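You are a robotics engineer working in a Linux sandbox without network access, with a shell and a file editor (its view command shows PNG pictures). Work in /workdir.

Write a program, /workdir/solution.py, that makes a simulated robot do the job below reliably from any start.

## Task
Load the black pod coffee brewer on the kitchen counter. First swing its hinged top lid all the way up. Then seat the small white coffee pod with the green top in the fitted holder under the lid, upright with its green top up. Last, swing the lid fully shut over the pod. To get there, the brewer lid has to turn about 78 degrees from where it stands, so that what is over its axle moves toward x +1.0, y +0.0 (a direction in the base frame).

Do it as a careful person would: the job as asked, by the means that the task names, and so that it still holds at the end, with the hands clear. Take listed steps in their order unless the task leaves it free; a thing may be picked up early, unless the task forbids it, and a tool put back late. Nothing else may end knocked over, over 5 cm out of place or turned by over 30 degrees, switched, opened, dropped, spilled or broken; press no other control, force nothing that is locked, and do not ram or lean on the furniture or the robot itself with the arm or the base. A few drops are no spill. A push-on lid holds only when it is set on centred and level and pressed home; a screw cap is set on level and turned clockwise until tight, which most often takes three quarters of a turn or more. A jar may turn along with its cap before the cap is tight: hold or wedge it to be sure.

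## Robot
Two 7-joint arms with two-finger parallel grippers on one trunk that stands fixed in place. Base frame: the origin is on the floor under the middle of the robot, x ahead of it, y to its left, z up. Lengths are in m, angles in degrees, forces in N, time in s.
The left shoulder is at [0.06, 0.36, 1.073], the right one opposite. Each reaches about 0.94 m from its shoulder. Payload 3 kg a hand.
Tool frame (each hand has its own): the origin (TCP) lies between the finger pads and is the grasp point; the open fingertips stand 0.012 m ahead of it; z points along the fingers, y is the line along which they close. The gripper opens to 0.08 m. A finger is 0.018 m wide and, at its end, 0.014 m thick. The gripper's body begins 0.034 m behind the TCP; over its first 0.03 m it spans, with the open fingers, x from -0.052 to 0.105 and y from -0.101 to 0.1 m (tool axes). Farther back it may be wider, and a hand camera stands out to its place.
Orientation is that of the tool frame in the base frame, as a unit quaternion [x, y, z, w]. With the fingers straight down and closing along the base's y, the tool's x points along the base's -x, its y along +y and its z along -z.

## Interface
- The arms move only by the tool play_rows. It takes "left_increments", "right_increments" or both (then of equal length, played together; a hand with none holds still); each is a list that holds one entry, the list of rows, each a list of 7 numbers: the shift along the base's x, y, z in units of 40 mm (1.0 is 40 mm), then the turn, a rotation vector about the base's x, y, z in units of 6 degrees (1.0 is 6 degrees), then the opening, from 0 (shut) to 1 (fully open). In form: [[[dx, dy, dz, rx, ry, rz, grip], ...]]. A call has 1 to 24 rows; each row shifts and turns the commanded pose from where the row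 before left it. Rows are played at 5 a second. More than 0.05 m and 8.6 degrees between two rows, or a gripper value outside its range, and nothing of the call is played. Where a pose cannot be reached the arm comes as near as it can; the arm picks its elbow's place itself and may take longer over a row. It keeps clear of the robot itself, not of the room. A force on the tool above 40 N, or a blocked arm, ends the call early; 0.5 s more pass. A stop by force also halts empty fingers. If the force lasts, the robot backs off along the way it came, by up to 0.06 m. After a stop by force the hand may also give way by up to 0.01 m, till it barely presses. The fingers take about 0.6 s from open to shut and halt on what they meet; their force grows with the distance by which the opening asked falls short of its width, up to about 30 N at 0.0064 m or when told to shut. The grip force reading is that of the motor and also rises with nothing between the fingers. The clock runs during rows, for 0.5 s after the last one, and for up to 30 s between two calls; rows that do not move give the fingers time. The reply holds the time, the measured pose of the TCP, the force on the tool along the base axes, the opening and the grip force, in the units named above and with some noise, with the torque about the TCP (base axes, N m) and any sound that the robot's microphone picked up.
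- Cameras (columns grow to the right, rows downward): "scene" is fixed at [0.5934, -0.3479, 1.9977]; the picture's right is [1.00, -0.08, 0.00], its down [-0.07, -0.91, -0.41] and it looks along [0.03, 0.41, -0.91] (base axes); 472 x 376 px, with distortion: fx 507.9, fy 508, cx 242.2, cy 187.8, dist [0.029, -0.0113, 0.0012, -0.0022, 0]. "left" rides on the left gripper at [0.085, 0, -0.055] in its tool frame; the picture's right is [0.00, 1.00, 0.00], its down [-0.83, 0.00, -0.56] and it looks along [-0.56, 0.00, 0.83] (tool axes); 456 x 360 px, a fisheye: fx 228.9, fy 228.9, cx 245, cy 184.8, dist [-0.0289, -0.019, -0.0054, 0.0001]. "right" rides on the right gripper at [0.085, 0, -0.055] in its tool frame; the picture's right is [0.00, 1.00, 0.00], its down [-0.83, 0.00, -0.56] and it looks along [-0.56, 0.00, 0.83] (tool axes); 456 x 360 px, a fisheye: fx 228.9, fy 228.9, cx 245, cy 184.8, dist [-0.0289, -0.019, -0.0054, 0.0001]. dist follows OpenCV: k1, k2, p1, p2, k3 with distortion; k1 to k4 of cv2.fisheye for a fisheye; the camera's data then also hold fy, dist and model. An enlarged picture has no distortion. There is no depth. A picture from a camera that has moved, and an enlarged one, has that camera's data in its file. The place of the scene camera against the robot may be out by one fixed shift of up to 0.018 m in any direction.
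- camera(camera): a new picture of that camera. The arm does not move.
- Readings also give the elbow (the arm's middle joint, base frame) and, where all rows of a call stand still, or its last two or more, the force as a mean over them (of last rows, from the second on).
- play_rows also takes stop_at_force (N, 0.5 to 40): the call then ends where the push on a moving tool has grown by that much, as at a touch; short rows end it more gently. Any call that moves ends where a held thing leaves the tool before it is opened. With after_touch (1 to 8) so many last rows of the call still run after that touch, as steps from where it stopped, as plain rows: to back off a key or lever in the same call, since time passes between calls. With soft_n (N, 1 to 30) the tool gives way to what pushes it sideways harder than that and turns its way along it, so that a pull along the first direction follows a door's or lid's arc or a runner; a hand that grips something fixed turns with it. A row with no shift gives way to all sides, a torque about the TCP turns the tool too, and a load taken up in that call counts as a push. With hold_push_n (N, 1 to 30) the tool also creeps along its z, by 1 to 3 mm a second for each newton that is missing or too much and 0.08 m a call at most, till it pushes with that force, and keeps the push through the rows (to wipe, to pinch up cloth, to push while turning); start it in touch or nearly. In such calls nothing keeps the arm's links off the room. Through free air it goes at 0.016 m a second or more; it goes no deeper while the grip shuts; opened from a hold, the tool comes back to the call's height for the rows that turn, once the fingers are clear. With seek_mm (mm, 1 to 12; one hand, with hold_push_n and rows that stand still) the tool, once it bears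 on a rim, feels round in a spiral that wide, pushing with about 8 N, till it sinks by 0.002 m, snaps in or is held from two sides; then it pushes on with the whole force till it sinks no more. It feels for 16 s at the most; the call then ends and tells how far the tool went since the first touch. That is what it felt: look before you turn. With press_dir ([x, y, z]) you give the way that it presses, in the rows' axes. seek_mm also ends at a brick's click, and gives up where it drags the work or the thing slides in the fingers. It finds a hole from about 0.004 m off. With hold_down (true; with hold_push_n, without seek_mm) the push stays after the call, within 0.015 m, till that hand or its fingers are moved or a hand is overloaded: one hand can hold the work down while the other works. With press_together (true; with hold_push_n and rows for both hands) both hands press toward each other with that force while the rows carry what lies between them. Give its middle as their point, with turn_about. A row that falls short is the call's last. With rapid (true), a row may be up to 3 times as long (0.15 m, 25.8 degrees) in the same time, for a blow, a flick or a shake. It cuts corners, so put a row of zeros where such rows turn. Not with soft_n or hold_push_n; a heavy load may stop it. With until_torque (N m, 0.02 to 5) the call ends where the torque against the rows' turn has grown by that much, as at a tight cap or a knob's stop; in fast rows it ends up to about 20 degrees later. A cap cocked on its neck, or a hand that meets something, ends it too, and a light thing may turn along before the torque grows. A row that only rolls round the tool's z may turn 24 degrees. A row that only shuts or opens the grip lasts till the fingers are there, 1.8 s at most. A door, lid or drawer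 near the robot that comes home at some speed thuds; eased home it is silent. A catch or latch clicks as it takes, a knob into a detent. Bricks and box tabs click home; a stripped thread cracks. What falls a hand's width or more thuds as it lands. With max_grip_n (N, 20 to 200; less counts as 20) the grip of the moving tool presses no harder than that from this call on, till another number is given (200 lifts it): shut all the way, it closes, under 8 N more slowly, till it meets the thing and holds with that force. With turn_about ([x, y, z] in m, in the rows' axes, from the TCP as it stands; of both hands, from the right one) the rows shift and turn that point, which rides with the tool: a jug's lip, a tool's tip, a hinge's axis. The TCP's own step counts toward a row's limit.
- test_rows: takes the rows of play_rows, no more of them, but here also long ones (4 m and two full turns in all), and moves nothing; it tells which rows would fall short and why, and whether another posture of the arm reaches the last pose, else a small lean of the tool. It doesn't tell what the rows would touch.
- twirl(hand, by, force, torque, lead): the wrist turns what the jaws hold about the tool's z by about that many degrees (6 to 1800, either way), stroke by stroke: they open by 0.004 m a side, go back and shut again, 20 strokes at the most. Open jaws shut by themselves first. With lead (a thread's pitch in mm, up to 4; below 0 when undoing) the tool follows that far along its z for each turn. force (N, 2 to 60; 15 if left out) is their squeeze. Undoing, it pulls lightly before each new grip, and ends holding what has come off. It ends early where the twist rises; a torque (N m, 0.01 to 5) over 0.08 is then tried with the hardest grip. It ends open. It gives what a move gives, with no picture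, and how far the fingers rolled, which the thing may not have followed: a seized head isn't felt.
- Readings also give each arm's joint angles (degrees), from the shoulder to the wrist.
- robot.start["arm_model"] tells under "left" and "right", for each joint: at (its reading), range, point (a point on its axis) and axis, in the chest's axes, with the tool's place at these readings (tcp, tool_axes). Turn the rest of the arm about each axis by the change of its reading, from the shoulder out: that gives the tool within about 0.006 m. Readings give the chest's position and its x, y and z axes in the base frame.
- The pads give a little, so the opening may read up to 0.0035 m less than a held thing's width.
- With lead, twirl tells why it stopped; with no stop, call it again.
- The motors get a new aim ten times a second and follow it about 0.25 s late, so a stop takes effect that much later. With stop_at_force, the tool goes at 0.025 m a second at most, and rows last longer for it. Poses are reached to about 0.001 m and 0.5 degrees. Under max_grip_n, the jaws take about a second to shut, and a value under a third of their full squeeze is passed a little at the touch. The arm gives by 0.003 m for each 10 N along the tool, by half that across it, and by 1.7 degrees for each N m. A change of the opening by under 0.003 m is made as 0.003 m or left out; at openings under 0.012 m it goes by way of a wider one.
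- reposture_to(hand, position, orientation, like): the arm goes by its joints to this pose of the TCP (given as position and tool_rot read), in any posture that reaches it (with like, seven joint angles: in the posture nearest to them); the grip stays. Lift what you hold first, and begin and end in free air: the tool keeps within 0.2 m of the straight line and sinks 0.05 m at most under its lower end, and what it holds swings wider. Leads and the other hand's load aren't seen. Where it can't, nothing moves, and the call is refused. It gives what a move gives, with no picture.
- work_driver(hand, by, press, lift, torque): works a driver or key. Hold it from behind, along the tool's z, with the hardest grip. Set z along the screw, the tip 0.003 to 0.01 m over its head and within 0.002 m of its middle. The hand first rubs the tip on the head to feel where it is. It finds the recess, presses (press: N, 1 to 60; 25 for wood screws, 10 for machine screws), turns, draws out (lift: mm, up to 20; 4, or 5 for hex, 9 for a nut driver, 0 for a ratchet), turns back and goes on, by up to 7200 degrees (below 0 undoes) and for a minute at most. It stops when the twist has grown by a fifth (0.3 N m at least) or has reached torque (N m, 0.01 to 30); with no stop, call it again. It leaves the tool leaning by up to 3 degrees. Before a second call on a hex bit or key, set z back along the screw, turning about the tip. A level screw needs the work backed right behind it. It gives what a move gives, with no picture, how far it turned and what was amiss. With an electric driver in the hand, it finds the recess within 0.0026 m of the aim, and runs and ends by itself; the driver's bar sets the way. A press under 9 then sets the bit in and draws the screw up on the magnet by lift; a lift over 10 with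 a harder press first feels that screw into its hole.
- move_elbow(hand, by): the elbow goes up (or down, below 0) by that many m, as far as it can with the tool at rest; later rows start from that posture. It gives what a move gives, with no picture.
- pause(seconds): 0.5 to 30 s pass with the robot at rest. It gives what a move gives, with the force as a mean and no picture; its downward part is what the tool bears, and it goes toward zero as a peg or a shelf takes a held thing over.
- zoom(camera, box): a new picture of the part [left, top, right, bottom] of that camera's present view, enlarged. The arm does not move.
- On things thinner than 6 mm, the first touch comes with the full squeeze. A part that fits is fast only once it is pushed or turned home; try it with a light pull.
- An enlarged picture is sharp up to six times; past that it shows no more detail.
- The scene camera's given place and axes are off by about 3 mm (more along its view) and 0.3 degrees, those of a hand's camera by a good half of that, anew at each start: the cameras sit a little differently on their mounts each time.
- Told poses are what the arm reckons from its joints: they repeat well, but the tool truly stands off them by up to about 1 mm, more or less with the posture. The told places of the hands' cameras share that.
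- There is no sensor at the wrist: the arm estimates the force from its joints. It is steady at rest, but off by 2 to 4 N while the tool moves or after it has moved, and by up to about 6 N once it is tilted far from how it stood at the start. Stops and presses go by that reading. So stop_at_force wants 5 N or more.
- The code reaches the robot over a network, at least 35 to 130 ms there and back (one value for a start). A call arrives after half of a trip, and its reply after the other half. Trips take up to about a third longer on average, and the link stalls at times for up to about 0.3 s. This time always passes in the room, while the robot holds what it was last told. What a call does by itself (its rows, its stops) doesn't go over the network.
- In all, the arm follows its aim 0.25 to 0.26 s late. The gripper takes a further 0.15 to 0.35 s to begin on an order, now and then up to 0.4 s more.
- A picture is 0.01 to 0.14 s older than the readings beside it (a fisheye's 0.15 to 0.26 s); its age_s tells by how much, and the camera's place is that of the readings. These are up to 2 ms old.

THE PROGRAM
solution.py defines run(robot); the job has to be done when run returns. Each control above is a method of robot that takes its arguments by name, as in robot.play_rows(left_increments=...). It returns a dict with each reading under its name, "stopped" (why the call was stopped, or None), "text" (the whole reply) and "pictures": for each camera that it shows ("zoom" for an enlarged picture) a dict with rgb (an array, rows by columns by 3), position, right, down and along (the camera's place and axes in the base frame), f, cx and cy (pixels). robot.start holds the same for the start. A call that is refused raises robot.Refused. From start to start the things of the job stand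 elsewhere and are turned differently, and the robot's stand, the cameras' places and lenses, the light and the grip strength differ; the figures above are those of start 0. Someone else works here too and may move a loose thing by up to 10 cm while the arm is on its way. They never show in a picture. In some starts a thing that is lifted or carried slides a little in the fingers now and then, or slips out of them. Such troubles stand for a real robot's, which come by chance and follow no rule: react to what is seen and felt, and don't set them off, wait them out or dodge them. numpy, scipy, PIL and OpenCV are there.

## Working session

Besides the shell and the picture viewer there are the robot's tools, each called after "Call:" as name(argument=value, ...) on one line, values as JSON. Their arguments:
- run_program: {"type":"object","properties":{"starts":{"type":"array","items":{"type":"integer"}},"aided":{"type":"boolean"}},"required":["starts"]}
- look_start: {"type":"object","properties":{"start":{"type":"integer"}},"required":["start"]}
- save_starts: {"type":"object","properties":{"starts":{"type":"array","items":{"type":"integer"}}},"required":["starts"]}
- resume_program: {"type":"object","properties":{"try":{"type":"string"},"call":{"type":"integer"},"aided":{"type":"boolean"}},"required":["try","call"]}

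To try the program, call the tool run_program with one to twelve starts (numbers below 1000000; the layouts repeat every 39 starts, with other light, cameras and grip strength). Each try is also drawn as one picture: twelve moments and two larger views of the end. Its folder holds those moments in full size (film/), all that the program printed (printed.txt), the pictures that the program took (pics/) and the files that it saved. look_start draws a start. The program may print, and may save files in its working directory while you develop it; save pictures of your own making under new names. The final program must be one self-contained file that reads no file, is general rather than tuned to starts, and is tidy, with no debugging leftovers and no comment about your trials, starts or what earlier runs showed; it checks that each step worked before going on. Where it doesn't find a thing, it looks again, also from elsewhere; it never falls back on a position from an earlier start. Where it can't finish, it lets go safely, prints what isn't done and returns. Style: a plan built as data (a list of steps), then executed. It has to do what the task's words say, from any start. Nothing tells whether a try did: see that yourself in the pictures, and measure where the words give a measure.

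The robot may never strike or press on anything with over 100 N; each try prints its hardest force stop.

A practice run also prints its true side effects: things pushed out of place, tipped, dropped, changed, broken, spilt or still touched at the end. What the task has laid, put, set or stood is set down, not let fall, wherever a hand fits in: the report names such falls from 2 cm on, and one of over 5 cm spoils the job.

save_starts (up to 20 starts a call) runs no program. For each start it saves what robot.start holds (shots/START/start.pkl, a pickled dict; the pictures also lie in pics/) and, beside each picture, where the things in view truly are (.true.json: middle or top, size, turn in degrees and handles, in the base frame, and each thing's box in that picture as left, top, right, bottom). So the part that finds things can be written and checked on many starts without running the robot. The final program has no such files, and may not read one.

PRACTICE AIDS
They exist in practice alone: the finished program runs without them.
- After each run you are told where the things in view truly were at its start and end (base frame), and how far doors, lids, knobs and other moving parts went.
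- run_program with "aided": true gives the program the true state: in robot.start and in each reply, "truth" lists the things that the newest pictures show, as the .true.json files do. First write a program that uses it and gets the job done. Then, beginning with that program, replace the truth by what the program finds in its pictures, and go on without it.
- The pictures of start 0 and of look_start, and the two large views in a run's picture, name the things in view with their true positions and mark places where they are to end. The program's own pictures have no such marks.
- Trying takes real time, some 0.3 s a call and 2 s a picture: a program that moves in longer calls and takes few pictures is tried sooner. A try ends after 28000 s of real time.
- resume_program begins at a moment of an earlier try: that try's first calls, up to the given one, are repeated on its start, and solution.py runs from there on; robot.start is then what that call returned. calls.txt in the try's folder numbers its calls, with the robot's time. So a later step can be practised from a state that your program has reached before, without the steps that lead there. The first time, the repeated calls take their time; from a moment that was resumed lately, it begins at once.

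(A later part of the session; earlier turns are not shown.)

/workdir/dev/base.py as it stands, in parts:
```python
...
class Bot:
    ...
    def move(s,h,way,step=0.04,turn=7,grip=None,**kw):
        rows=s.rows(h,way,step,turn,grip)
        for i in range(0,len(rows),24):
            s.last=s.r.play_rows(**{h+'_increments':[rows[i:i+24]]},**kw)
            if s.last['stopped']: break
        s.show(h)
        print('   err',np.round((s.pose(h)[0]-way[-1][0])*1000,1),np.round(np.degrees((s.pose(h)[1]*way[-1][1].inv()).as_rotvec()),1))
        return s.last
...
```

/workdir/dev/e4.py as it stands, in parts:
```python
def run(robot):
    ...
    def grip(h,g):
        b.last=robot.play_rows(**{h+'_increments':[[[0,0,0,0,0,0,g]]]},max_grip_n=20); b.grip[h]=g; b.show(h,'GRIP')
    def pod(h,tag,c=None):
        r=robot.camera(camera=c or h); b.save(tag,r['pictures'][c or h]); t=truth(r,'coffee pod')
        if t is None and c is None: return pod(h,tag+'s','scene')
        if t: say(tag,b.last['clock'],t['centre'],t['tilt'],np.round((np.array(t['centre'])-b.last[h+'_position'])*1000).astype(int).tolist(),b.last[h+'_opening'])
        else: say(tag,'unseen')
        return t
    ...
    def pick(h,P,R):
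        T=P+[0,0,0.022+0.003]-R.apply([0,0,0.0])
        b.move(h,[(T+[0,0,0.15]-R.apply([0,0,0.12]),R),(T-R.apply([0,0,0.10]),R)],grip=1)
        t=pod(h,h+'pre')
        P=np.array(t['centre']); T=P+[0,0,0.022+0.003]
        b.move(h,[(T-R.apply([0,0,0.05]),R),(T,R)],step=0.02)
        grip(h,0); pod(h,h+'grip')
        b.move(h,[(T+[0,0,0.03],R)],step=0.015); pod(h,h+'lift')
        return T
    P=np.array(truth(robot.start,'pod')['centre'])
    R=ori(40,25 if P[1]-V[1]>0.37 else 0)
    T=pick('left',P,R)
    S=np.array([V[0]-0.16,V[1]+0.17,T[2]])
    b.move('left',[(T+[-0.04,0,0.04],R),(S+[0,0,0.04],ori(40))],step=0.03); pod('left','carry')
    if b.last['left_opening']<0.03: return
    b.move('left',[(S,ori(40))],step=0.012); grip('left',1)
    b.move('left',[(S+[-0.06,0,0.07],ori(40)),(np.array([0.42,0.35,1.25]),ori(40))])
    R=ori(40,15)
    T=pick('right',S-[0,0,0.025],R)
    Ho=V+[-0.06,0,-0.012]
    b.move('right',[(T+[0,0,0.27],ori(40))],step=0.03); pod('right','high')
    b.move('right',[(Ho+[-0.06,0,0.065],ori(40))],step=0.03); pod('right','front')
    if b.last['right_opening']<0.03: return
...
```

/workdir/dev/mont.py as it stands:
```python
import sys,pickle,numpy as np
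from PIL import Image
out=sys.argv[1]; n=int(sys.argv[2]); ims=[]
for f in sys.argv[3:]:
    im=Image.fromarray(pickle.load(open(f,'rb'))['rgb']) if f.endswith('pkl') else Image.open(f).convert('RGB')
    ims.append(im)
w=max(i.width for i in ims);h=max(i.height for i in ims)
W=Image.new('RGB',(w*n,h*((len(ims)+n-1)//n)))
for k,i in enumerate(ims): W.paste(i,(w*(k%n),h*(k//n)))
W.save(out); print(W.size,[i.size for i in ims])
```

Call:
run_program(starts=[1,3,5,7], aided=true)

```text
start 1: the program ran to its end; ended at 32 s after 18 calls; force stops 0; side effects: coffee pod is still touched; picture: runs/008_start1/film.png
truly, at the start (base frame, m): brewer lid middle [0.735, -0.07, 1.173], turned to -0.0 degrees (shut 0.0, open 80.0); decaf coffee pod middle [0.614, 0.188, 0.932], turned 91.0 degrees; cup size dial middle [0.672, -0.028, 1.132], turned to 60.0 degrees (shut 0.0, open 120.0)
truly, at the end (base frame, m): brewer lid middle [0.785, -0.07, 1.231], turned to 79.4 degrees (shut 0.0, open 80.0); decaf coffee pod middle [0.635, 0.1, 0.974], turned 90.0 degrees; pod holder top [0.735, -0.07, 1.11], turned -90.0 degrees; cup size dial middle [0.673, -0.028, 1.132], turned to 60.0 degrees (shut 0.0, open 120.0); dishwasher start button middle [0.576, 0.095, 0.812], slid to -0.0 (shut 0.0, open 0.003); pod coffee brewer middle [0.825, -0.07, 1.04], turned -90.0 degrees; brew button middle [0.676, -0.11, 1.132], slid to -0.0 (shut 0.0, open 0.003); brewer water tank middle [0.925, -0.07, 1.028], turned 180.0 degrees; sea salt box middle [0.82, 0.42, 1.01], turned -135.0 degrees; chili flakes jar middle [0.735, 0.465, 0.962], turned -135.0 degrees; dishwasher dial middle [0.572, -0.255, 0.795], turned to 0.0 degrees (shut 0.0, open 120.0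)
truly, parts that move: brewer lid turns from 0 (shut) to 80 (open) degrees: -0 at the start, -0 to 80 on the way, 79.4 at the end; cup size dial turns from 0 (shut) to 120 (open) degrees: 60 at the start, 60 to 60 on the way, 60 at the end; brew button slides from 0 (shut) to 3 (open) mm: -0 at the start, -0 to -0 on the way, -0 at the end; dishwasher start button slides from 0 (shut) to 3 (open) mm: -0 at the start, -0 to -0 on the way, -0 at the end; dishwasher dial turns from 0 (shut) to 120 (open) degrees: 0 at the start, 0 to 0 on the way, 0 at the end
leftpre 24.4 [0.614, 0.188, 0.932] 0 [65, 0, -102] 0.0802
leftgrip 29.2 [0.614, 0.188, 0.932] 0 [-1, 0, -24] 0.0296
leftlift 30.4 [0.613, 0.188, 0.963] 1 [-1, 0, -24] 0.0296
carry 32.2 [0.635, 0.1, 0.974] 0 [0, 0, -24] 0.0296

start 3: the program ran to its end; ended at 54 s after 32 calls; force stops 0; side effects: coffee pod is still touched; picture: runs/008_start3/film.png
truly, at the start (base frame, m): brewer lid middle [0.835, -0.12, 1.173], turned to -0.0 degrees (shut 0.0, open 80.0); decaf coffee pod middle [0.79, 0.037, 0.932], turned -144.0 degrees
truly, at the end (base frame, m): brewer lid middle [0.886, -0.12, 1.231], turned to 79.8 degrees (shut 0.0, open 80.0); decaf coffee pod middle [0.781, -0.119, 1.201], turned -179.0 degrees; pod holder top [0.835, -0.12, 1.11], turned -90.0 degrees; brew button middle [0.776, -0.16, 1.132], slid to -0.0 (shut 0.0, open 0.003); cup size dial middle [0.773, -0.078, 1.132], turned to 60.0 degrees (shut 0.0, open 120.0); pod coffee brewer middle [0.925, -0.12, 1.04], turned -90.0 degrees; brewer water tank middle [1.025, -0.12, 1.028], turned 180.0 degrees; pizza pan middle [1.155, -0.285, 1.078], turned -180.0 degrees
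truly, parts that move: brewer lid turns from 0 (shut) to 80 (open) degrees: -0 at the start, -0 to 80 on the way, 79.8 at the end; cup size dial turns from 0 (shut) to 120 (open) degrees: 60 at the start, 60 to 60 on the way, 60 at the end; brew button slides from 0 (shut) to 3 (open) mm: -0 at the start, -0 to -0 on the way, -0 at the end; dishwasher dial turns from 0 (shut) to 120 (open) degrees: 0 at the start, 0 to 0 on the way, 0 at the end; dishwasher start button slides from 0 (shut) to 3 (open) mm: -0 at the start, -0 to -0 on the way, -0 at the end; bug lamp tray slides from 0 (shut) to 60 (open) mm: 0 at the start, 0 to 0 on the way, 0 at the end; dishwasher door turns from 0 (shut) to 90 (open) degrees: 0 at the start, 0 to 0 on the way, 0 at the end; radio tuning knob turns from 0 (shut) to 240 (open) degrees: 40 at the start, 40 to 40 on the way, 40 at the end
leftpre 26.5 [0.79, 0.037, 0.932] 0 [63, 0, -102] 0.0799
leftgrip 30.9 [0.79, 0.037, 0.932] 0 [0, 0, -24] 0.0408
leftlift 32.1 [0.79, 0.037, 0.963] 0 [0, -1, -25] 0.041
carry 33.3 [0.734, 0.049, 0.972] 1 [0, 0, -24] 0.0408
rightpre 43.2 [0.738, 0.047, 0.932] 0 [66, 13, -102] 0.0797
rightgrip 48.7 [0.743, 0.048, 0.932] 0 [6, 2, -25] 0.0297
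rightlift 49.9 [0.745, 0.048, 0.962] 0 [6, 1, -25] 0.0297
high 52.3 [0.743, 0.047, 1.202] 0 [6, 0, -25] 0.0297
front 54.1 [0.781, -0.119, 1.201] 0 [6, 0, -24] 0.0297

start 5: the program ran to its end; ended at 38 s after 18 calls; force stops 0; side effects: coffee pod is still touched; picture: runs/008_start5/film.png
truly, at the start (base frame, m): brewer lid middle [0.785, -0.17, 1.173], turned to -0.0 degrees (shut 0.0, open 80.0); decaf coffee pod middle [0.708, 0.05, 0.932], turned -106.0 degrees
truly, at the end (base frame, m): brewer lid middle [0.835, -0.17, 1.231], turned to 78.6 degrees (shut 0.0, open 80.0); decaf coffee pod middle [0.683, -0.001, 0.972], turned -88.0 degrees; pod holder top [0.786, -0.17, 1.11], turned -90.0 degrees; cup size dial middle [0.723, -0.128, 1.132], turned to 60.0 degrees (shut 0.0, open 120.0); dishwasher start button middle [0.626, -0.005, 0.812], slid to -0.0 (shut 0.0, open 0.003); pod coffee brewer middle [0.876, -0.17, 1.04], turned -90.0 degrees; brew button middle [0.727, -0.21, 1.132], slid to -0.0 (shut 0.0, open 0.003); brewer water tank middle [0.976, -0.17, 1.028], turned 180.0 degrees; sea salt box middle [0.87, 0.32, 1.01], turned -135.0 degrees; chili flakes jar middle [0.785, 0.365, 0.962], turned -135.0 degrees; dishwasher dial middle [0.622, -0.355, 0.795], turned to 0.0 degrees (shut 0.0, open 120.0)
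truly, parts that move: brewer lid turns from 0 (shut) to 80 (open) degrees: -0 at the start, -0 to 80 on the way, 78.6 at the end; cup size dial turns from 0 (shut) to 120 (open) degrees: 60 at the start, 60 to 60 on the way, 60 at the end; brew button slides from 0 (shut) to 3 (open) mm: -0 at the start, -0 to -0 on the way, -0 at the end; dishwasher start button slides from 0 (shut) to 3 (open) mm: -0 at the start, -0 to -0 on the way, -0 at the end; dishwasher dial turns from 0 (shut) to 120 (open) degrees: 0 at the start, 0 to 0 on the way, 0 at the end; bug lamp tray slides from 0 (shut) to 60 (open) mm: 0 at the start, 0 to 0 on the way, 0 at the end
leftpre 30.2 [0.708, 0.05, 0.932] 0 [65, 1, -102] 0.08
leftgrip 35.2 [0.707, 0.05, 0.932] 0 [-1, 0, -25] 0.0298
leftlift 36.4 [0.707, 0.05, 0.962] 0 [-1, 0, -25] 0.0298
carry 37.9 [0.683, -0.001, 0.972] 1 [-1, 0, -25] 0.0298

start 7: the program ran to its end; ended at 33 s after 18 calls; force stops 0; side effects: none; picture: runs/008_start7/film.png
truly, at the start (base frame, m): brewer lid middle [0.785, -0.07, 1.173], turned to -0.0 degrees (shut 0.0, open 80.0); decaf coffee pod middle [0.877, 0.185, 0.932], turned 69.0 degrees
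truly, at the end (base frame, m): brewer lid middle [0.835, -0.07, 1.231], turned to 79.7 degrees (shut 0.0, open 80.0); decaf coffee pod middle [0.838, 0.121, 0.932], turned 68.0 degrees; pod holder top [0.785, -0.07, 1.11], turned -90.0 degrees; cup size dial middle [0.722, -0.027, 1.132], turned to 60.0 degrees (shut 0.0, open 120.0); dishwasher start button middle [0.626, 0.095, 0.812], slid to -0.0 (shut 0.0, open 0.003); pod coffee brewer middle [0.875, -0.07, 1.04], turned -90.0 degrees; brew button middle [0.726, -0.109, 1.132], slid to -0.0 (shut 0.0, open 0.003); brewer water tank middle [0.975, -0.07, 1.028], turned 180.0 degrees; sea salt box middle [0.87, 0.42, 1.01], turned -135.0 degrees; chili flakes jar middle [0.785, 0.465, 0.962], turned -135.0 degrees; dishwasher dial middle [0.622, -0.255, 0.795], turned to 0.0 degrees (shut 0.0, open 120.0)
truly, parts that move: brewer lid turns from 0 (shut) to 80 (open) degrees: -0 at the start, -0 to 80 on the way, 79.7 at the end; cup size dial turns from 0 (shut) to 120 (open) degrees: 60 at the start, 60 to 60 on the way, 60 at the end; brew button slides from 0 (shut) to 3 (open) mm: -0 at the start, -0 to -0 on the way, -0 at the end; dishwasher dial turns from 0 (shut) to 120 (open) degrees: 0 at the start, 0 to 0 on the way, 0 at the end; bug lamp tray slides from 0 (shut) to 60 (open) mm: 0 at the start, 0 to 0 on the way, 0 at the end; radio tuning knob turns from 0 (shut) to 240 (open) degrees: 40 at the start, 40 to 40 on the way, 40 at the end; dishwasher start button slides from 0 (shut) to 3 (open) mm: -0 at the start, -0 to -0 on the way, -0 at the end
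leftpre 25.9 [0.877, 0.185, 0.932] 0 [64, 0, -101] 0.08
leftgrip 29.6 [0.838, 0.121, 0.932] 0 [-39, -64, -25] 0.0
leftlift 30.8 [0.838, 0.121, 0.932] 0 [-39, -63, -55] 0.0
carry 33.1 [0.838, 0.121, 0.932] 0 [153, 21, -65] 0.0
```

```bash
cd /workdir; python3 - <<'E'
s=open('dev/e4.py').read()
s=s.replace("<0.03: return","<0.02: return")
s=s.replace("        grip(h,0); pod(h,h+'grip')\n","""        grip(h,0); t=pod(h,h+'grip')
        if b.last[h+'_opening']<0.02:
            grip(h,1); b.move(h,[(T+[-0.03,0,0.1],R)]); return pick(h,np.array(t['centre']),R)
""")
s=s.replace("t['centre'],t['tilt'],","t['centre'],t['tilt'],t['yaw'],")
open('dev/e4.py','w').write(s)
E
cat dev/base.py dev/e4.py > solution.py
```

```text
(no output)
```

Call:
run_program(starts=[0,4,6,7,8,11,12,14], aided=true)

```text
start 0: the program ran to its end; ended at 83 s after 50 calls; force stops 0; side effects: none; picture: runs/009_start0/film.png
truly, at the start (base frame, m): brewer lid middle [0.735, -0.12, 1.173], turned to -0.0 degrees (shut 0.0, open 80.0); decaf coffee pod middle [0.725, 0.121, 0.932], turned -38.0 degrees; cup size dial middle [0.672, -0.078, 1.132], turned to 60.0 degrees (shut 0.0, open 120.0); brew button middle [0.676, -0.16, 1.132], slid to -0.0 (shut 0.0, open 0.003)
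truly, at the end (base frame, m): brewer lid middle [0.738, -0.12, 1.173], turned to -0.0 degrees (shut 0.0, open 80.0); decaf coffee pod middle [0.738, -0.121, 1.132], turned -54.0 degrees; cup size dial middle [0.675, -0.077, 1.132], turned to 60.0 degrees (shut 0.0, open 120.0); brew button middle [0.679, -0.159, 1.132], slid to -0.0 (shut 0.0, open 0.003); pod coffee brewer middle [0.828, -0.12, 1.04], turned -90.0 degrees; shaker lid middle [0.75, 0.525, 1.099], turned 180.0 degrees; brewer water tank middle [0.928, -0.12, 1.028], turned 180.0 degrees; dishwasher start button middle [0.576, 0.045, 0.812], slid to -0.0 (shut 0.0, open 0.003); chili flakes jar middle [0.735, 0.415, 0.962], turned -135.0 degrees
truly, parts that move: brewer lid turns from 0 (shut) to 80 (open) degrees: -0 at the start, -0 to 80 on the way, -0 at the end; cup size dial turns from 0 (shut) to 120 (open) degrees: 60 at the start, 60 to 60 on the way, 60 at the end; brew button slides from 0 (shut) to 3 (open) mm: -0 at the start, -0 to -0 on the way, -0 at the end; dishwasher start button slides from 0 (shut) to 3 (open) mm: -0 at the start, -0 to -0 on the way, -0 at the end; dishwasher dial turns from 0 (shut) to 120 (open) degrees: 0 at the start, 0 to 0 on the way, 0 at the end; radio tuning knob turns from 0 (shut) to 240 (open) degrees: 40 at the start, 40 to 40 on the way, 40 at the end; bug lamp tray slides from 0 (shut) to 60 (open) mm: 0 at the start, 0 to 0 on the way, 0 at the end; dishwasher door turns from 0 (shut) to 90 (open) degrees: 0 at the start, 0 to 0 on the way, 0 at the end
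leftpre 27.8 [0.725, 0.121, 0.932] 0 -38.0 [64, 1, -102] 0.08
leftgrip 32.2 [0.725, 0.122, 0.932] 0 -38.0 [0, 0, -25] 0.0413
leftlift 33.6 [0.725, 0.121, 0.962] 0 -38.0 [0, 0, -24] 0.0413
carry 35.4 [0.634, 0.05, 0.973] 0 -38.0 [0, 0, -24] 0.0411
rightpre 45.8 [0.635, 0.05, 0.932] 0 -38.0 [62, 17, -101] 0.08
rightgrip 50.4 [0.635, 0.051, 0.932] 0 -39.0 [0, 0, -25] 0.0408
rightlift 51.7 [0.635, 0.05, 0.962] 1 -39.0 [1, 0, -25] 0.0408
high 54.1 [0.635, 0.051, 1.203] 0 -54.0 [-1, 1, -24] 0.0408
front 56.2 [0.675, -0.119, 1.2] 0 -54.0 [0, 0, -25] 0.0408
over 57.8 [0.736, -0.119, 1.192] 0 -54.0 [0, 1, -25] 0.0408
down 61.1 [0.734, -0.121, 1.15] 0 -54.0 [-1, 0, -25] 0.0408
tcp z 1.1746 stopped in row 7 (right hand): the force on the tool changed by as much as was asked; the commanded pose now lies on the row's line, as far along as the tool got [0.8, -0.8, 1.5]
seated 64.6 [0.734, -0.121, 1.132] 0 -54.0 [49, -2, -148] 0.0558
shut [-0.00064558  0.0003      0.00207906] [-3.2, 0.4, 3.3] stopped in row 7 (right hand): the force on the tool changed by as much as was asked; the commanded pose now lies on the row's line, as far along as the tool got []

start 4: the program ran to its end; ended at 87 s after 50 calls; force stops 0; side effects: none; picture: runs/009_start4/film.png
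truly, at the start (base frame, m): brewer lid middle [0.735, -0.12, 1.173], turned to -0.0 degrees (shut 0.0, open 80.0); decaf coffee pod middle [0.69, 0.062, 0.932], turned 21.0 degrees; cup size dial middle [0.672, -0.078, 1.132], turned to 60.0 degrees (shut 0.0, open 120.0)
truly, at the end (base frame, m): brewer lid middle [0.738, -0.12, 1.173], turned to -0.0 degrees (shut 0.0, open 80.0); decaf coffee pod middle [0.741, -0.12, 1.132], turned 0.0 degrees; cup size dial middle [0.676, -0.077, 1.132], turned to 60.0 degrees (shut 0.0, open 120.0); brew button middle [0.679, -0.159, 1.132], slid to -0.0 (shut 0.0, open 0.003); pod coffee brewer middle [0.828, -0.12, 1.04], turned -90.0 degrees; shaker lid middle [0.75, 0.525, 1.099], turned -180.0 degrees; brewer water tank middle [0.929, -0.12, 1.028], turned 180.0 degrees; dishwasher start button middle [0.576, 0.045, 0.812], slid to -0.0 (shut 0.0, open 0.003); chili flakes jar middle [0.735, 0.415, 0.962], turned -135.0 degrees
truly, parts that move: brewer lid turns from 0 (shut) to 80 (open) degrees: -0 at the start, -0 to 80 on the way, -0 at the end; cup size dial turns from 0 (shut) to 120 (open) degrees: 60 at the start, 60 to 60 on the way, 60 at the end; brew button slides from 0 (shut) to 3 (open) mm: -0 at the start, -0 to -0 on the way, -0 at the end; dishwasher start button slides from 0 (shut) to 3 (open) mm: -0 at the start, -0 to -0 on the way, -0 at the end; dishwasher dial turns from 0 (shut) to 120 (open) degrees: 0 at the start, 0 to 0 on the way, 0 at the end; bug lamp tray slides from 0 (shut) to 60 (open) mm: 0 at the start, 0 to 0 on the way, 0 at the end; dishwasher door turns from 0 (shut) to 90 (open) degrees: 0 at the start, 0 to 0 on the way, 0 at the end; radio tuning knob turns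 from 0 (shut) to 240 (open) degrees: 40 at the start, 40 to 40 on the way, 40 at the end
leftpre 28.2 [0.69, 0.062, 0.932] 0 21.0 [64, 0, -101] 0.0801
leftgrip 34.0 [0.682, 0.064, 0.932] 0 -1.0 [-8, 1, -25] 0.0296
leftlift 35.4 [0.681, 0.063, 0.963] 0 -1.0 [-8, 1, -25] 0.0296
carry 36.8 [0.627, 0.051, 0.972] 0 -1.0 [-8, 0, -25] 0.0296
rightpre 47.1 [0.627, 0.05, 0.932] 0 -1.0 [55, 16, -103] 0.0798
rightgrip 52.7 [0.629, 0.05, 0.932] 0 14.0 [1, 0, -24] 0.0296
rightlift 54.2 [0.629, 0.05, 0.963] 0 14.0 [2, 0, -24] 0.0296
high 56.6 [0.629, 0.05, 1.202] 1 -1.0 [2, 0, -25] 0.0296
front 58.6 [0.677, -0.121, 1.202] 0 -1.0 [1, -1, -24] 0.0296
over 60.7 [0.735, -0.12, 1.193] 0 -1.0 [1, 0, -24] 0.0296
down 64.0 [0.736, -0.12, 1.151] 0 -1.0 [2, -1, -24] 0.0296
tcp z 1.175 stopped in row 7 (right hand): the force on the tool changed by as much as was asked; the commanded pose now lies on the row's line, as far along as the tool got [-0.6, 1.8, 2.3]
seated 67.4 [0.736, -0.12, 1.132] 0 -1.0 [51, 1, -148] 0.0556
shut [-4.55767410e-05  0.00000000e+00  4.79055467e-04] [0.1, 3.1, 1.8] stopped in row 7 (right hand): the force on the tool changed by as much as was asked; the commanded pose now lies on the row's line, as far along as the tool got ['heard: click']

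start 6: the program ran to its end; ended at 82 s after 50 calls; force stops 0; side effects: none; picture: runs/009_start6/film.png
truly, at the start (base frame, m): brewer lid middle [0.785, -0.07, 1.173], turned to -0.0 degrees (shut 0.0, open 80.0); decaf coffee pod middle [0.768, 0.264, 0.932], turned 6.0 degrees; brew button middle [0.726, -0.11, 1.132], slid to -0.0 (shut 0.0, open 0.003); cup size dial middle [0.722, -0.028, 1.132], turned to 60.0 degrees (shut 0.0, open 120.0)
truly, at the end (base frame, m): brewer lid middle [0.789, -0.069, 1.173], turned to -0.0 degrees (shut 0.0, open 80.0); decaf coffee pod middle [0.791, -0.07, 1.132], turned 2.0 degrees; cup size dial middle [0.726, -0.027, 1.132], turned to 60.0 degrees (shut 0.0, open 120.0); brew button middle [0.729, -0.109, 1.132], slid to -0.0 (shut 0.0, open 0.003); pod coffee brewer middle [0.878, -0.069, 1.04], turned -90.0 degrees; brewer water tank middle [0.979, -0.069, 1.028], turned 180.0 degrees; dishwasher start button middle [0.626, 0.095, 0.812], slid to -0.0 (shut 0.0, open 0.003); dishwasher dial middle [0.622, -0.255, 0.795], turned to 0.0 degrees (shut 0.0, open 120.0)
truly, parts that move: brewer lid turns from 0 (shut) to 80 (open) degrees: -0 at the start, -0 to 80 on the way, -0 at the end; brew button slides from 0 (shut) to 3 (open) mm: -0 at the start, -0 to -0 on the way, -0 at the end; cup size dial turns from 0 (shut) to 120 (open) degrees: 60 at the start, 60 to 60 on the way, 60 at the end; dishwasher start button slides from 0 (shut) to 3 (open) mm: -0 at the start, -0 to -0 on the way, -0 at the end; dishwasher dial turns from 0 (shut) to 120 (open) degrees: 0 at the start, 0 to 0 on the way, 0 at the end; radio tuning knob turns from 0 (shut) to 240 (open) degrees: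 40 at the start, 40 to 40 on the way, 40 at the end; bug lamp tray slides from 0 (shut) to 60 (open) mm: 0 at the start, 0 to 0 on the way, 0 at the end; towel chest top drawer slides from 0 (shut) to 370 (open) mm: 0 at the start, 0 to 0 on the way, 0 at the end
leftpre 25.8 [0.768, 0.264, 0.932] 0 6.0 [64, 1, -101] 0.08
leftgrip 30.2 [0.769, 0.265, 0.932] 0 -1.0 [1, 0, -25] 0.0296
leftlift 31.7 [0.768, 0.264, 0.962] 1 -1.0 [1, 0, -25] 0.0296
carry 34.0 [0.686, 0.1, 0.972] 0 -2.0 [1, 0, -25] 0.0296
rightpre 44.8 [0.685, 0.099, 0.932] 0 -1.0 [62, 15, -101] 0.0796
rightgrip 49.2 [0.685, 0.098, 0.932] 0 14.0 [0, -1, -26] 0.0296
rightlift 50.4 [0.684, 0.098, 0.961] 0 14.0 [0, -2, -26] 0.0295
high 52.8 [0.685, 0.098, 1.201] 0 0.0 [-1, 0, -26] 0.0295
front 54.8 [0.725, -0.071, 1.2] 0 -1.0 [0, -1, -26] 0.0295
over 56.4 [0.784, -0.07, 1.192] 0 -1.0 [-1, -1, -26] 0.0295
down 59.7 [0.786, -0.07, 1.15] 0 0.0 [0, -1, -25] 0.0295
tcp z 1.1752 stopped in row 7 (right hand): the force on the tool changed by as much as was asked; the commanded pose now lies on the row's line, as far along as the tool got [0.9, -0.2, 1.6]
seated 63.1 [0.786, -0.07, 1.132] 0 0.0 [52, 1, -148] 0.0554
shut [-0.00054558  0.          0.00047906] [-2.2, 1.5, 1.4] stopped in row 7 (right hand): the force on the tool changed by as much as was asked; the commanded pose now lies on the row's line, as far along as the tool got ['heard: click']

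start 7: the program ran to its end; ended at 78 s after 50 calls; force stops 0; side effects: none; picture: runs/009_start7/film.png
truly, at the start (base frame, m): brewer lid middle [0.785, -0.07, 1.173], turned to -0.0 degrees (shut 0.0, open 80.0); decaf coffee pod middle [0.877, 0.185, 0.932], turned 69.0 degrees
truly, at the end (base frame, m): brewer lid middle [0.788, -0.069, 1.173], turned to -0.0 degrees (shut 0.0, open 80.0); decaf coffee pod middle [0.794, -0.073, 1.132], turned 81.0 degrees; cup size dial middle [0.725, -0.027, 1.132], turned to 60.0 degrees (shut 0.0, open 120.0); brew button middle [0.728, -0.109, 1.132], slid to -0.0 (shut 0.0, open 0.003); pod coffee brewer middle [0.878, -0.069, 1.04], turned -90.0 degrees; brewer water tank middle [0.978, -0.07, 1.028], turned 180.0 degrees; dishwasher start button middle [0.626, 0.095, 0.812], slid to -0.0 (shut 0.0, open 0.003); dishwasher dial middle [0.622, -0.255, 0.795], turned to 0.0 degrees (shut 0.0, open 120.0)
truly, parts that move: brewer lid turns from 0 (shut) to 80 (open) degrees: -0 at the start, -0 to 80 on the way, -0 at the end; cup size dial turns from 0 (shut) to 120 (open) degrees: 60 at the start, 60 to 60 on the way, 60 at the end; brew button slides from 0 (shut) to 3 (open) mm: -0 at the start, -0 to -0 on the way, -0 at the end; dishwasher dial turns from 0 (shut) to 120 (open) degrees: 0 at the start, 0 to 0 on the way, 0 at the end; bug lamp tray slides from 0 (shut) to 60 (open) mm: 0 at the start, 0 to 0 on the way, 0 at the end; radio tuning knob turns from 0 (shut) to 240 (open) degrees: 40 at the start, 40 to 40 on the way, 40 at the end; dishwasher start button slides from 0 (shut) to 3 (open) mm: -0 at the start, -0 to -0 on the way, -0 at the end; dishwasher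 door turns from 0 (shut) to 90 (open) degrees: 0 at the start, 0 to 0 on the way, 0 at the end
leftpre 25.8 [0.877, 0.185, 0.932] 0 69.0 [65, 0, -102] 0.08
leftgrip 29.4 [0.881, 0.184, 0.932] 1 91.0 [3, -1, -24] 0.0295
leftlift 30.8 [0.881, 0.184, 0.962] 1 91.0 [3, -1, -24] 0.0295
carry 33.1 [0.688, 0.099, 0.974] 1 91.0 [4, -1, -24] 0.0295
rightpre 43.2 [0.689, 0.099, 0.932] 0 91.0 [66, 16, -102] 0.08
rightgrip 46.5 [0.685, 0.098, 0.932] 1 107.0 [-4, -2, -24] 0.0298
rightlift 47.8 [0.686, 0.097, 0.963] 1 107.0 [-3, -2, -24] 0.0298
high 50.4 [0.686, 0.098, 1.203] 1 92.0 [-3, 0, -25] 0.0298
front 52.2 [0.721, -0.07, 1.201] 0 92.0 [-4, -1, -24] 0.0296
over 53.7 [0.781, -0.071, 1.194] 1 92.0 [-3, -1, -25] 0.0296
down 56.8 [0.785, -0.07, 1.151] 1 92.0 [-4, 0, -24] 0.0296
tcp z 1.175 stopped in row 7 (right hand): the force on the tool changed by as much as was asked; the commanded pose now lies on the row's line, as far along as the tool got [0.7, -0.4, 1.9]
seated 60.1 [0.787, -0.073, 1.132] 0 78.0 [52, -4, -147] 0.0557
shut [0.00035442 0.0006     0.00027906] [1.2, 4.2, 15.9] None ['heard: click']

start 8: the program ran to its end; ended at 94 s after 57 calls; force stops 0; side effects: none; picture: runs/009_start8/film.png
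truly, at the start (base frame, m): brewer lid middle [0.785, -0.12, 1.173], turned to -0.0 degrees (shut 0.0, open 80.0); decaf coffee pod middle [0.673, 0.032, 0.932], turned -101.0 degrees; brew button middle [0.726, -0.16, 1.132], slid to -0.0 (shut 0.0, open 0.003)
truly, at the end (base frame, m): brewer lid middle [0.788, -0.12, 1.173], turned to -0.0 degrees (shut 0.0, open 80.0); decaf coffee pod middle [0.797, -0.115, 1.132], turned -88.0 degrees; cup size dial middle [0.725, -0.078, 1.132], turned to 60.0 degrees (shut 0.0, open 120.0); brew button middle [0.729, -0.16, 1.132], slid to -0.0 (shut 0.0, open 0.003); pod coffee brewer middle [0.878, -0.12, 1.04], turned -90.0 degrees; brewer water tank middle [0.978, -0.12, 1.028], turned 180.0 degrees; dishwasher start button middle [0.626, 0.045, 0.812], slid to -0.0 (shut 0.0, open 0.003); shaker lid middle [0.8, 0.525, 1.099], turned 180.0 degrees
truly, parts that move: brewer lid turns from 0 (shut) to 80 (open) degrees: -0 at the start, -0 to 80 on the way, -0 at the end; brew button slides from 0 (shut) to 3 (open) mm: -0 at the start, -0 to -0 on the way, -0 at the end; cup size dial turns from 0 (shut) to 120 (open) degrees: 60 at the start, 60 to 60 on the way, 60 at the end; dishwasher start button slides from 0 (shut) to 3 (open) mm: -0 at the start, -0 to -0 on the way, -0 at the end; dishwasher dial turns from 0 (shut) to 120 (open) degrees: 0 at the start, 0 to 0 on the way, 0 at the end; dishwasher door turns from 0 (shut) to 90 (open) degrees: 0 at the start, 0 to 0 on the way, 0 at the end; radio tuning knob turns from 0 (shut) to 240 (open) degrees: 40 at the start, 40 to 40 on the way, 40 at the end; bug lamp switch turns from 0 (shut) to 40 (open) degrees: -0 at the start, -0 to -0 on the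 way, -0 at the end
leftpre 25.9 [0.673, 0.032, 0.932] 0 -101.0 [65, 0, -101] 0.08
leftgrip 30.9 [0.674, 0.031, 0.932] 0 -90.0 [1, -1, -25] 0.0294
leftlift 32.0 [0.675, 0.032, 0.962] 1 -90.0 [2, 0, -26] 0.0294
carry 33.5 [0.687, 0.05, 0.972] 0 -90.0 [2, 0, -25] 0.0294
rightpre 44.0 [0.686, 0.05, 0.932] 0 -90.0 [63, 16, -101] 0.08
rightgrip 50.1 [0.678, 0.142, 0.932] 0 -92.0 [-7, 92, -25] 0.0
rightpre 55.8 [0.678, 0.142, 0.932] 0 -92.0 [62, 16, -102] 0.0798
rightgrip 60.7 [0.674, 0.141, 0.932] 0 -75.0 [-4, -1, -25] 0.0296
rightlift 61.8 [0.674, 0.141, 0.962] 0 -75.0 [-4, -2, -25] 0.0294
high 64.2 [0.674, 0.14, 1.199] 2 -90.0 [-4, -1, -27] 0.0294
front 66.8 [0.721, -0.12, 1.198] 1 -90.0 [-4, -1, -28] 0.0294
over 68.3 [0.781, -0.121, 1.19] 2 -90.0 [-4, 0, -28] 0.0294
down 71.5 [0.785, -0.12, 1.147] 2 -90.0 [-4, 0, -28] 0.0294
tcp z 1.1752 stopped in row 7 (right hand): the force on the tool changed by as much as was asked; the commanded pose now lies on the row's line, as far along as the tool got [3.4, 0.8, 2.1]
seated 74.8 [0.79, -0.116, 1.132] 0 -90.0 [55, 4, -147] 0.0563
shut [-4.55767410e-05 -3.00000000e-04  1.79055467e-04] [6.5, 2.3, 3.4] stopped in row 7 (right hand): the force on the tool changed by as much as was asked; the commanded pose now lies on the row's line, as far along as the tool got ['heard: click']

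start 11: the program ran to its end; ended at 85 s after 50 calls; force stops 0; side effects: none; picture: runs/009_start11/film.png
truly, at the start (base frame, m): brewer lid middle [0.785, -0.12, 1.173], turned to -0.0 degrees (shut 0.0, open 80.0); decaf coffee pod middle [0.727, 0.155, 0.932], turned -21.0 degrees
truly, at the end (base frame, m): brewer lid middle [0.788, -0.12, 1.173], turned to -0.0 degrees (shut 0.0, open 80.0); decaf coffee pod middle [0.787, -0.12, 1.132], turned 0.0 degrees; cup size dial middle [0.725, -0.078, 1.132], turned to 60.0 degrees (shut 0.0, open 120.0); brew button middle [0.728, -0.16, 1.132], slid to -0.0 (shut 0.0, open 0.003); pod coffee brewer middle [0.877, -0.12, 1.04], turned -90.0 degrees; brewer water tank middle [0.978, -0.12, 1.028], turned 180.0 degrees; dishwasher start button middle [0.626, 0.045, 0.812], slid to -0.0 (shut 0.0, open 0.003); dishwasher dial middle [0.622, -0.305, 0.795], turned to 0.0 degrees (shut 0.0, open 120.0); shaker lid middle [0.8, 0.525, 1.099], turned 180.0 degrees
truly, parts that move: brewer lid turns from 0 (shut) to 80 (open) degrees: -0 at the start, -0 to 80 on the way, -0 at the end; cup size dial turns from 0 (shut) to 120 (open) degrees: 60 at the start, 60 to 60 on the way, 60 at the end; brew button slides from 0 (shut) to 3 (open) mm: -0 at the start, -0 to -0 on the way, -0 at the end; dishwasher start button slides from 0 (shut) to 3 (open) mm: -0 at the start, -0 to -0 on the way, -0 at the end; dishwasher dial turns from 0 (shut) to 120 (open) degrees: 0 at the start, 0 to 0 on the way, 0 at the end; radio tuning knob turns from 0 (shut) to 240 (open) degrees: 40 at the start, 40 to 40 on the way, 40 at the end; bug lamp tray slides from 0 (shut) to 60 (open) mm: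 0 at the start, 0 to 0 on the way, 0 at the end; dishwasher door turns from 0 (shut) to 90 (open) degrees: 0 at the start, 0 to 0 on the way, 0 at the end
leftpre 25.9 [0.727, 0.155, 0.932] 0 -21.0 [66, 1, -101] 0.08
leftgrip 30.9 [0.722, 0.156, 0.932] 0 -7.0 [-6, 0, -25] 0.0308
leftlift 32.2 [0.721, 0.156, 0.961] 0 -6.0 [-6, 1, -25] 0.0308
carry 34.1 [0.679, 0.051, 0.973] 0 -7.0 [-6, 1, -25] 0.0308
rightpre 44.5 [0.679, 0.05, 0.932] 0 -4.0 [58, 16, -102] 0.08
rightgrip 49.8 [0.677, 0.049, 0.932] 0 15.0 [-3, -1, -25] 0.0296
rightlift 51.1 [0.676, 0.049, 0.962] 0 15.0 [-3, -1, -24] 0.0296
high 53.7 [0.675, 0.05, 1.203] 0 0.0 [-3, -1, -25] 0.0296
front 55.6 [0.723, -0.12, 1.2] 0 0.0 [-3, 0, -25] 0.0296
over 57.8 [0.782, -0.121, 1.194] 0 0.0 [-3, -1, -25] 0.0296
down 61.0 [0.784, -0.12, 1.15] 0 0.0 [-4, 0, -25] 0.0296
tcp z 1.175 stopped in row 7 (right hand): the force on the tool changed by as much as was asked; the commanded pose now lies on the row's line, as far along as the tool got [-3.2, 1.2, 2.0]
seated 64.4 [0.785, -0.121, 1.132] 0 0.0 [50, -1, -147] 0.0556
shut [-0.00094558  0.0004      0.00037906] [-6.4, 4.1, 14.9] None ['heard: click']

start 12: the program ran to its end; ended at 52 s after 32 calls; force stops 0; side effects: coffee pod tipped; picture: runs/009_start12/film.png
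truly, at the start (base frame, m): brewer lid middle [0.735, -0.12, 1.173], turned to -0.0 degrees (shut 0.0, open 80.0); decaf coffee pod middle [0.741, 0.101, 0.932], turned 177.0 degrees
truly, at the end (base frame, m): brewer lid middle [0.789, -0.122, 1.231], turned to 79.7 degrees (shut 0.0, open 80.0); decaf coffee pod middle [0.643, 0.113, 0.925], turned 117.0 degrees; pod holder top [0.739, -0.122, 1.11], turned -90.0 degrees; brew button middle [0.68, -0.162, 1.132], slid to -0.0 (shut 0.0, open 0.003); cup size dial middle [0.677, -0.08, 1.132], turned to 59.7 degrees (shut 0.0, open 120.0); pod coffee brewer middle [0.829, -0.122, 1.04], turned -90.0 degrees; brewer water tank middle [0.929, -0.121, 1.028], turned -180.0 degrees; shaker lid middle [0.75, 0.525, 1.099], turned 180.0 degrees; chili flakes jar middle [0.735, 0.415, 0.962], turned -135.0 degrees; pizza pan middle [1.054, -0.285, 1.078], turned 180.0 degrees
truly, parts that move: brewer lid turns from 0 (shut) to 80 (open) degrees: -0 at the start, -0 to 80 on the way, 79.7 at the end; cup size dial turns from 0 (shut) to 120 (open) degrees: 60 at the start, 59.7 to 60 on the way, 59.7 at the end; brew button slides from 0 (shut) to 3 (open) mm: -0 at the start, -0 to -0 on the way, -0 at the end; dishwasher start button slides from 0 (shut) to 3 (open) mm: -0 at the start, -0 to -0 on the way, -0 at the end; dishwasher dial turns from 0 (shut) to 120 (open) degrees: 0 at the start, 0 to 0 on the way, 0 at the end; bug lamp tray slides from 0 (shut) to 60 (open) mm: 0 at the start, 0 to 0 on the way, 0 at the end; radio tuning knob turns from 0 (shut) to 240 (open) degrees: 40 at the start, 40 to 40 on the way, 40 at the end; dishwasher door turns from 0 (shut) to 90 (open) degrees: 0 at the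 start, 0 to 0 on the way, 0 at the end
leftpre 25.1 [0.741, 0.101, 0.932] 0 177.0 [64, 0, -101] 0.0801
leftgrip 29.9 [0.741, 0.102, 0.932] 0 -179.0 [0, 1, -25] 0.0297
leftlift 31.1 [0.741, 0.102, 0.963] 0 -179.0 [0, 1, -25] 0.0297
carry 32.7 [0.656, 0.052, 0.933] 93 57.0 [21, 2, -65] 0.0299
rightpre 41.8 [0.683, 0.034, 0.925] 90 -96.0 [111, 0, -109] 0.0799
rightgrip 46.6 [0.691, 0.035, 0.925] 90 -77.0 [8, 1, -25] 0.0295
rightlift 47.8 [0.691, 0.035, 0.955] 90 -77.0 [8, 1, -25] 0.0295
high 50.2 [0.643, 0.113, 0.926] 91 118.0 [-39, 79, -264] 0.0114
front 52.0 [0.643, 0.113, 0.925] 90 117.0 [-32, 233, -300] 0.0

start 14: the program ran to its end; ended at 80 s after 50 calls; force stops 0; side effects: none; picture: runs/009_start14/film.png
truly, at the start (base frame, m): brewer lid middle [0.735, -0.12, 1.173], turned to -0.0 degrees (shut 0.0, open 80.0); decaf coffee pod middle [0.736, 0.258, 0.932], turned 40.0 degrees; brew button middle [0.676, -0.16, 1.132], slid to -0.0 (shut 0.0, open 0.003); cup size dial middle [0.672, -0.078, 1.132], turned to 60.0 degrees (shut 0.0, open 120.0)
truly, at the end (base frame, m): brewer lid middle [0.738, -0.12, 1.173], turned to -0.0 degrees (shut 0.0, open 80.0); decaf coffee pod middle [0.741, -0.12, 1.132], turned -1.0 degrees; cup size dial middle [0.675, -0.078, 1.132], turned to 60.0 degrees (shut 0.0, open 120.0); brew button middle [0.678, -0.16, 1.132], slid to -0.0 (shut 0.0, open 0.003); pod coffee brewer middle [0.827, -0.12, 1.04], turned -90.0 degrees; shaker lid middle [0.75, 0.525, 1.099], turned -180.0 degrees; brewer water tank middle [0.928, -0.12, 1.028], turned -180.0 degrees; dishwasher start button middle [0.576, 0.045, 0.812], slid to -0.0 (shut 0.0, open 0.003); chili flakes jar middle [0.735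, 0.415, 0.962], turned -135.0 degrees; dishwasher dial middle [0.572, -0.305, 0.795], turned to 0.0 degrees (shut 0.0, open 120.0)
truly, parts that move: brewer lid turns from 0 (shut) to 80 (open) degrees: -0 at the start, -0 to 80 on the way, -0 at the end; brew button slides from 0 (shut) to 3 (open) mm: -0 at the start, -0 to -0 on the way, -0 at the end; cup size dial turns from 0 (shut) to 120 (open) degrees: 60 at the start, 60 to 60 on the way, 60 at the end; dishwasher start button slides from 0 (shut) to 3 (open) mm: -0 at the start, -0 to -0 on the way, -0 at the end; dishwasher dial turns from 0 (shut) to 120 (open) degrees: 0 at the start, 0 to 0 on the way, 0 at the end; radio tuning knob turns from 0 (shut) to 240 (open) degrees: 40 at the start, 40 to 40 on the way, 40 at the end; bug lamp tray slides from 0 (shut) to 60 (open) mm: 0 at the start, 0 to 0 on the way, 0 at the end; towel chest top drawer slides from 0 (shut) to 370 (open) mm: 0 at the start, 0 to 0 on the way, 0 at the end
leftpre 25.3 [0.736, 0.258, 0.932] 0 40.0 [59, 27, -102] 0.0801
leftgrip 30.1 [0.736, 0.257, 0.932] 0 26.0 [-1, -1, -25] 0.0297
leftlift 31.3 [0.735, 0.257, 0.962] 0 26.0 [-1, -1, -25] 0.0297
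carry 34.0 [0.634, 0.05, 0.973] 0 1.0 [-1, 0, -25] 0.0297
rightpre 44.1 [0.634, 0.05, 0.932] 0 1.0 [61, 17, -102] 0.0798
rightgrip 48.9 [0.633, 0.052, 0.932] 0 14.0 [-1, 1, -25] 0.0297
rightlift 50.1 [0.632, 0.051, 0.963] 0 14.0 [-2, 1, -25] 0.0297
high 52.4 [0.632, 0.051, 1.202] 1 -1.0 [-2, 1, -25] 0.0297
front 54.4 [0.673, -0.12, 1.2] 0 -1.0 [-2, 0, -25] 0.0297
over 55.8 [0.734, -0.119, 1.193] 0 -1.0 [-2, 1, -25] 0.0297
down 58.8 [0.735, -0.12, 1.15] 0 -1.0 [-1, 1, -25] 0.0297
tcp z 1.1746 stopped in row 7 (right hand): the force on the tool changed by as much as was asked; the commanded pose now lies on the row's line, as far along as the tool got [0.6, -0.4, -0.5]
seated 61.9 [0.735, -0.12, 1.132] 0 -1.0 [50, -1, -147] 0.0557
shut [ 0.00065442 -0.0004      0.00027906] [5.8, -2.4, 0.4] stopped in row 7 (right hand): the force on the tool changed by as much as was asked; the commanded pose now lies on the row's line, as far along as the tool got ['heard: click']
```

```bash
cd /workdir/runs; python3 ../dev/mont.py ../pics/a.png 4 009_start8/leftpre.pkl 009_start8/leftlift.pkl 009_start8/front.pkl 009_start8/over.pkl 009_start4/overz.pkl 009_start8/seated.pkl 009_start8/open.pkl 009_start8/shut.pkl 009_start12/carry.pkl 009_start12/rightpre.pkl 009_start12/high.pkl 009_start14/over.pkl; tail -22 009_start8/log.txt | grep -v err | cut -c1-120
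```

```text
(1824, 1368) [(456, 360), (456, 360), (456, 360), (456, 360), (456, 456), (456, 360), (456, 360), (456, 360), (456, 360), (456, 360), (456, 360), (456, 360)]
down 71.5 [0.785, -0.12, 1.147] 2 -90.0 [-4, 0, -28] 0.0294
tcp z 1.1752 stopped in row 7 (right hand): the force on the tool changed by as much as was asked; the commanded pose no
GRIP right t 72.8 [0.7887, -0.1197, 1.1752] F [3.4, -0.3, 2.1] M [-0.2, 0.24, 0.18] op 0.0563 0.0 q [-22.2, 29.2, 52.9, 
 right t 74.8 [0.7351, -0.1203, 1.2794] F [2.0, 0.2, -1.1] M [-0.05, 0.1, 0.06] op 0.0563 0.0 q [-25.3, 22.5, 60.3, 79.1
seated 74.8 [0.79, -0.116, 1.132] 0 -90.0 [55, 4, -147] 0.0563
 right t 78.4 [0.7705, -0.1196, 1.3386] F [4.7, 0.3, 2.4] M [-0.43, 0.18, 0.25] op 0.0328 0.1 q [-33.2, 20.9, 65.0, 86.1
 right t 81.4 [0.8174, -0.1201, 1.3128] F [3.0, -0.2, 3.6] M [-0.27, 0.22, 0.05] op 0.0325 0.0 q [-23.6, 30.4, 58.6, 77.
GRIP right t 83.6 [0.8187, -0.1195, 1.3107] F [5.1, 0.9, 0.7] M [0.01, 0.0, 0.05] op 0.0097 23.9 q [-23.4, 30.6, 58.5, 7
 right t 87.8 [0.7044, -0.12, 1.1941] F [3.9, 0.7, 2.7] M [-0.15, 0.02, 0.35] op 0.0099 24.3 q [-31.0, 5.8, 53.6, 112.9,
 right t 90.1 [0.703, -0.1203, 1.1737] F [6.5, 2.3, 3.4] M [-0.35, 0.14, 0.14] op 0.0097 23.4 q [-30.0, 7.0, 53.7, 115.1
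shut [-4.55767410e-05 -3.00000000e-04  1.79055467e-04] [6.5, 2.3, 3.4] stopped in row 7 (right hand): the force on the t
 right t 90.9 [0.7029, -0.1203, 1.1738] F [6.0, 2.0, 5.8] M [-0.38, 0.16, 0.12] op 0.0097 24.3 q [-30.0, 7.0, 53.6, 114.
GRIP right t 92.1 [0.7029, -0.12, 1.1724] F [6.2, 1.3, 1.4] M [-0.39, 0.08, 0.14] op 0.0317 0.1 q [-30.0, 7.1, 53.6, 114
 right t 93.4 [0.6075, -0.1211, 1.1912] F [5.6, 0.3, 1.8] M [-0.17, -0.01, 0.13] op 0.0317 0.0 q [-28.2, -17.5, 49.5, 12
```

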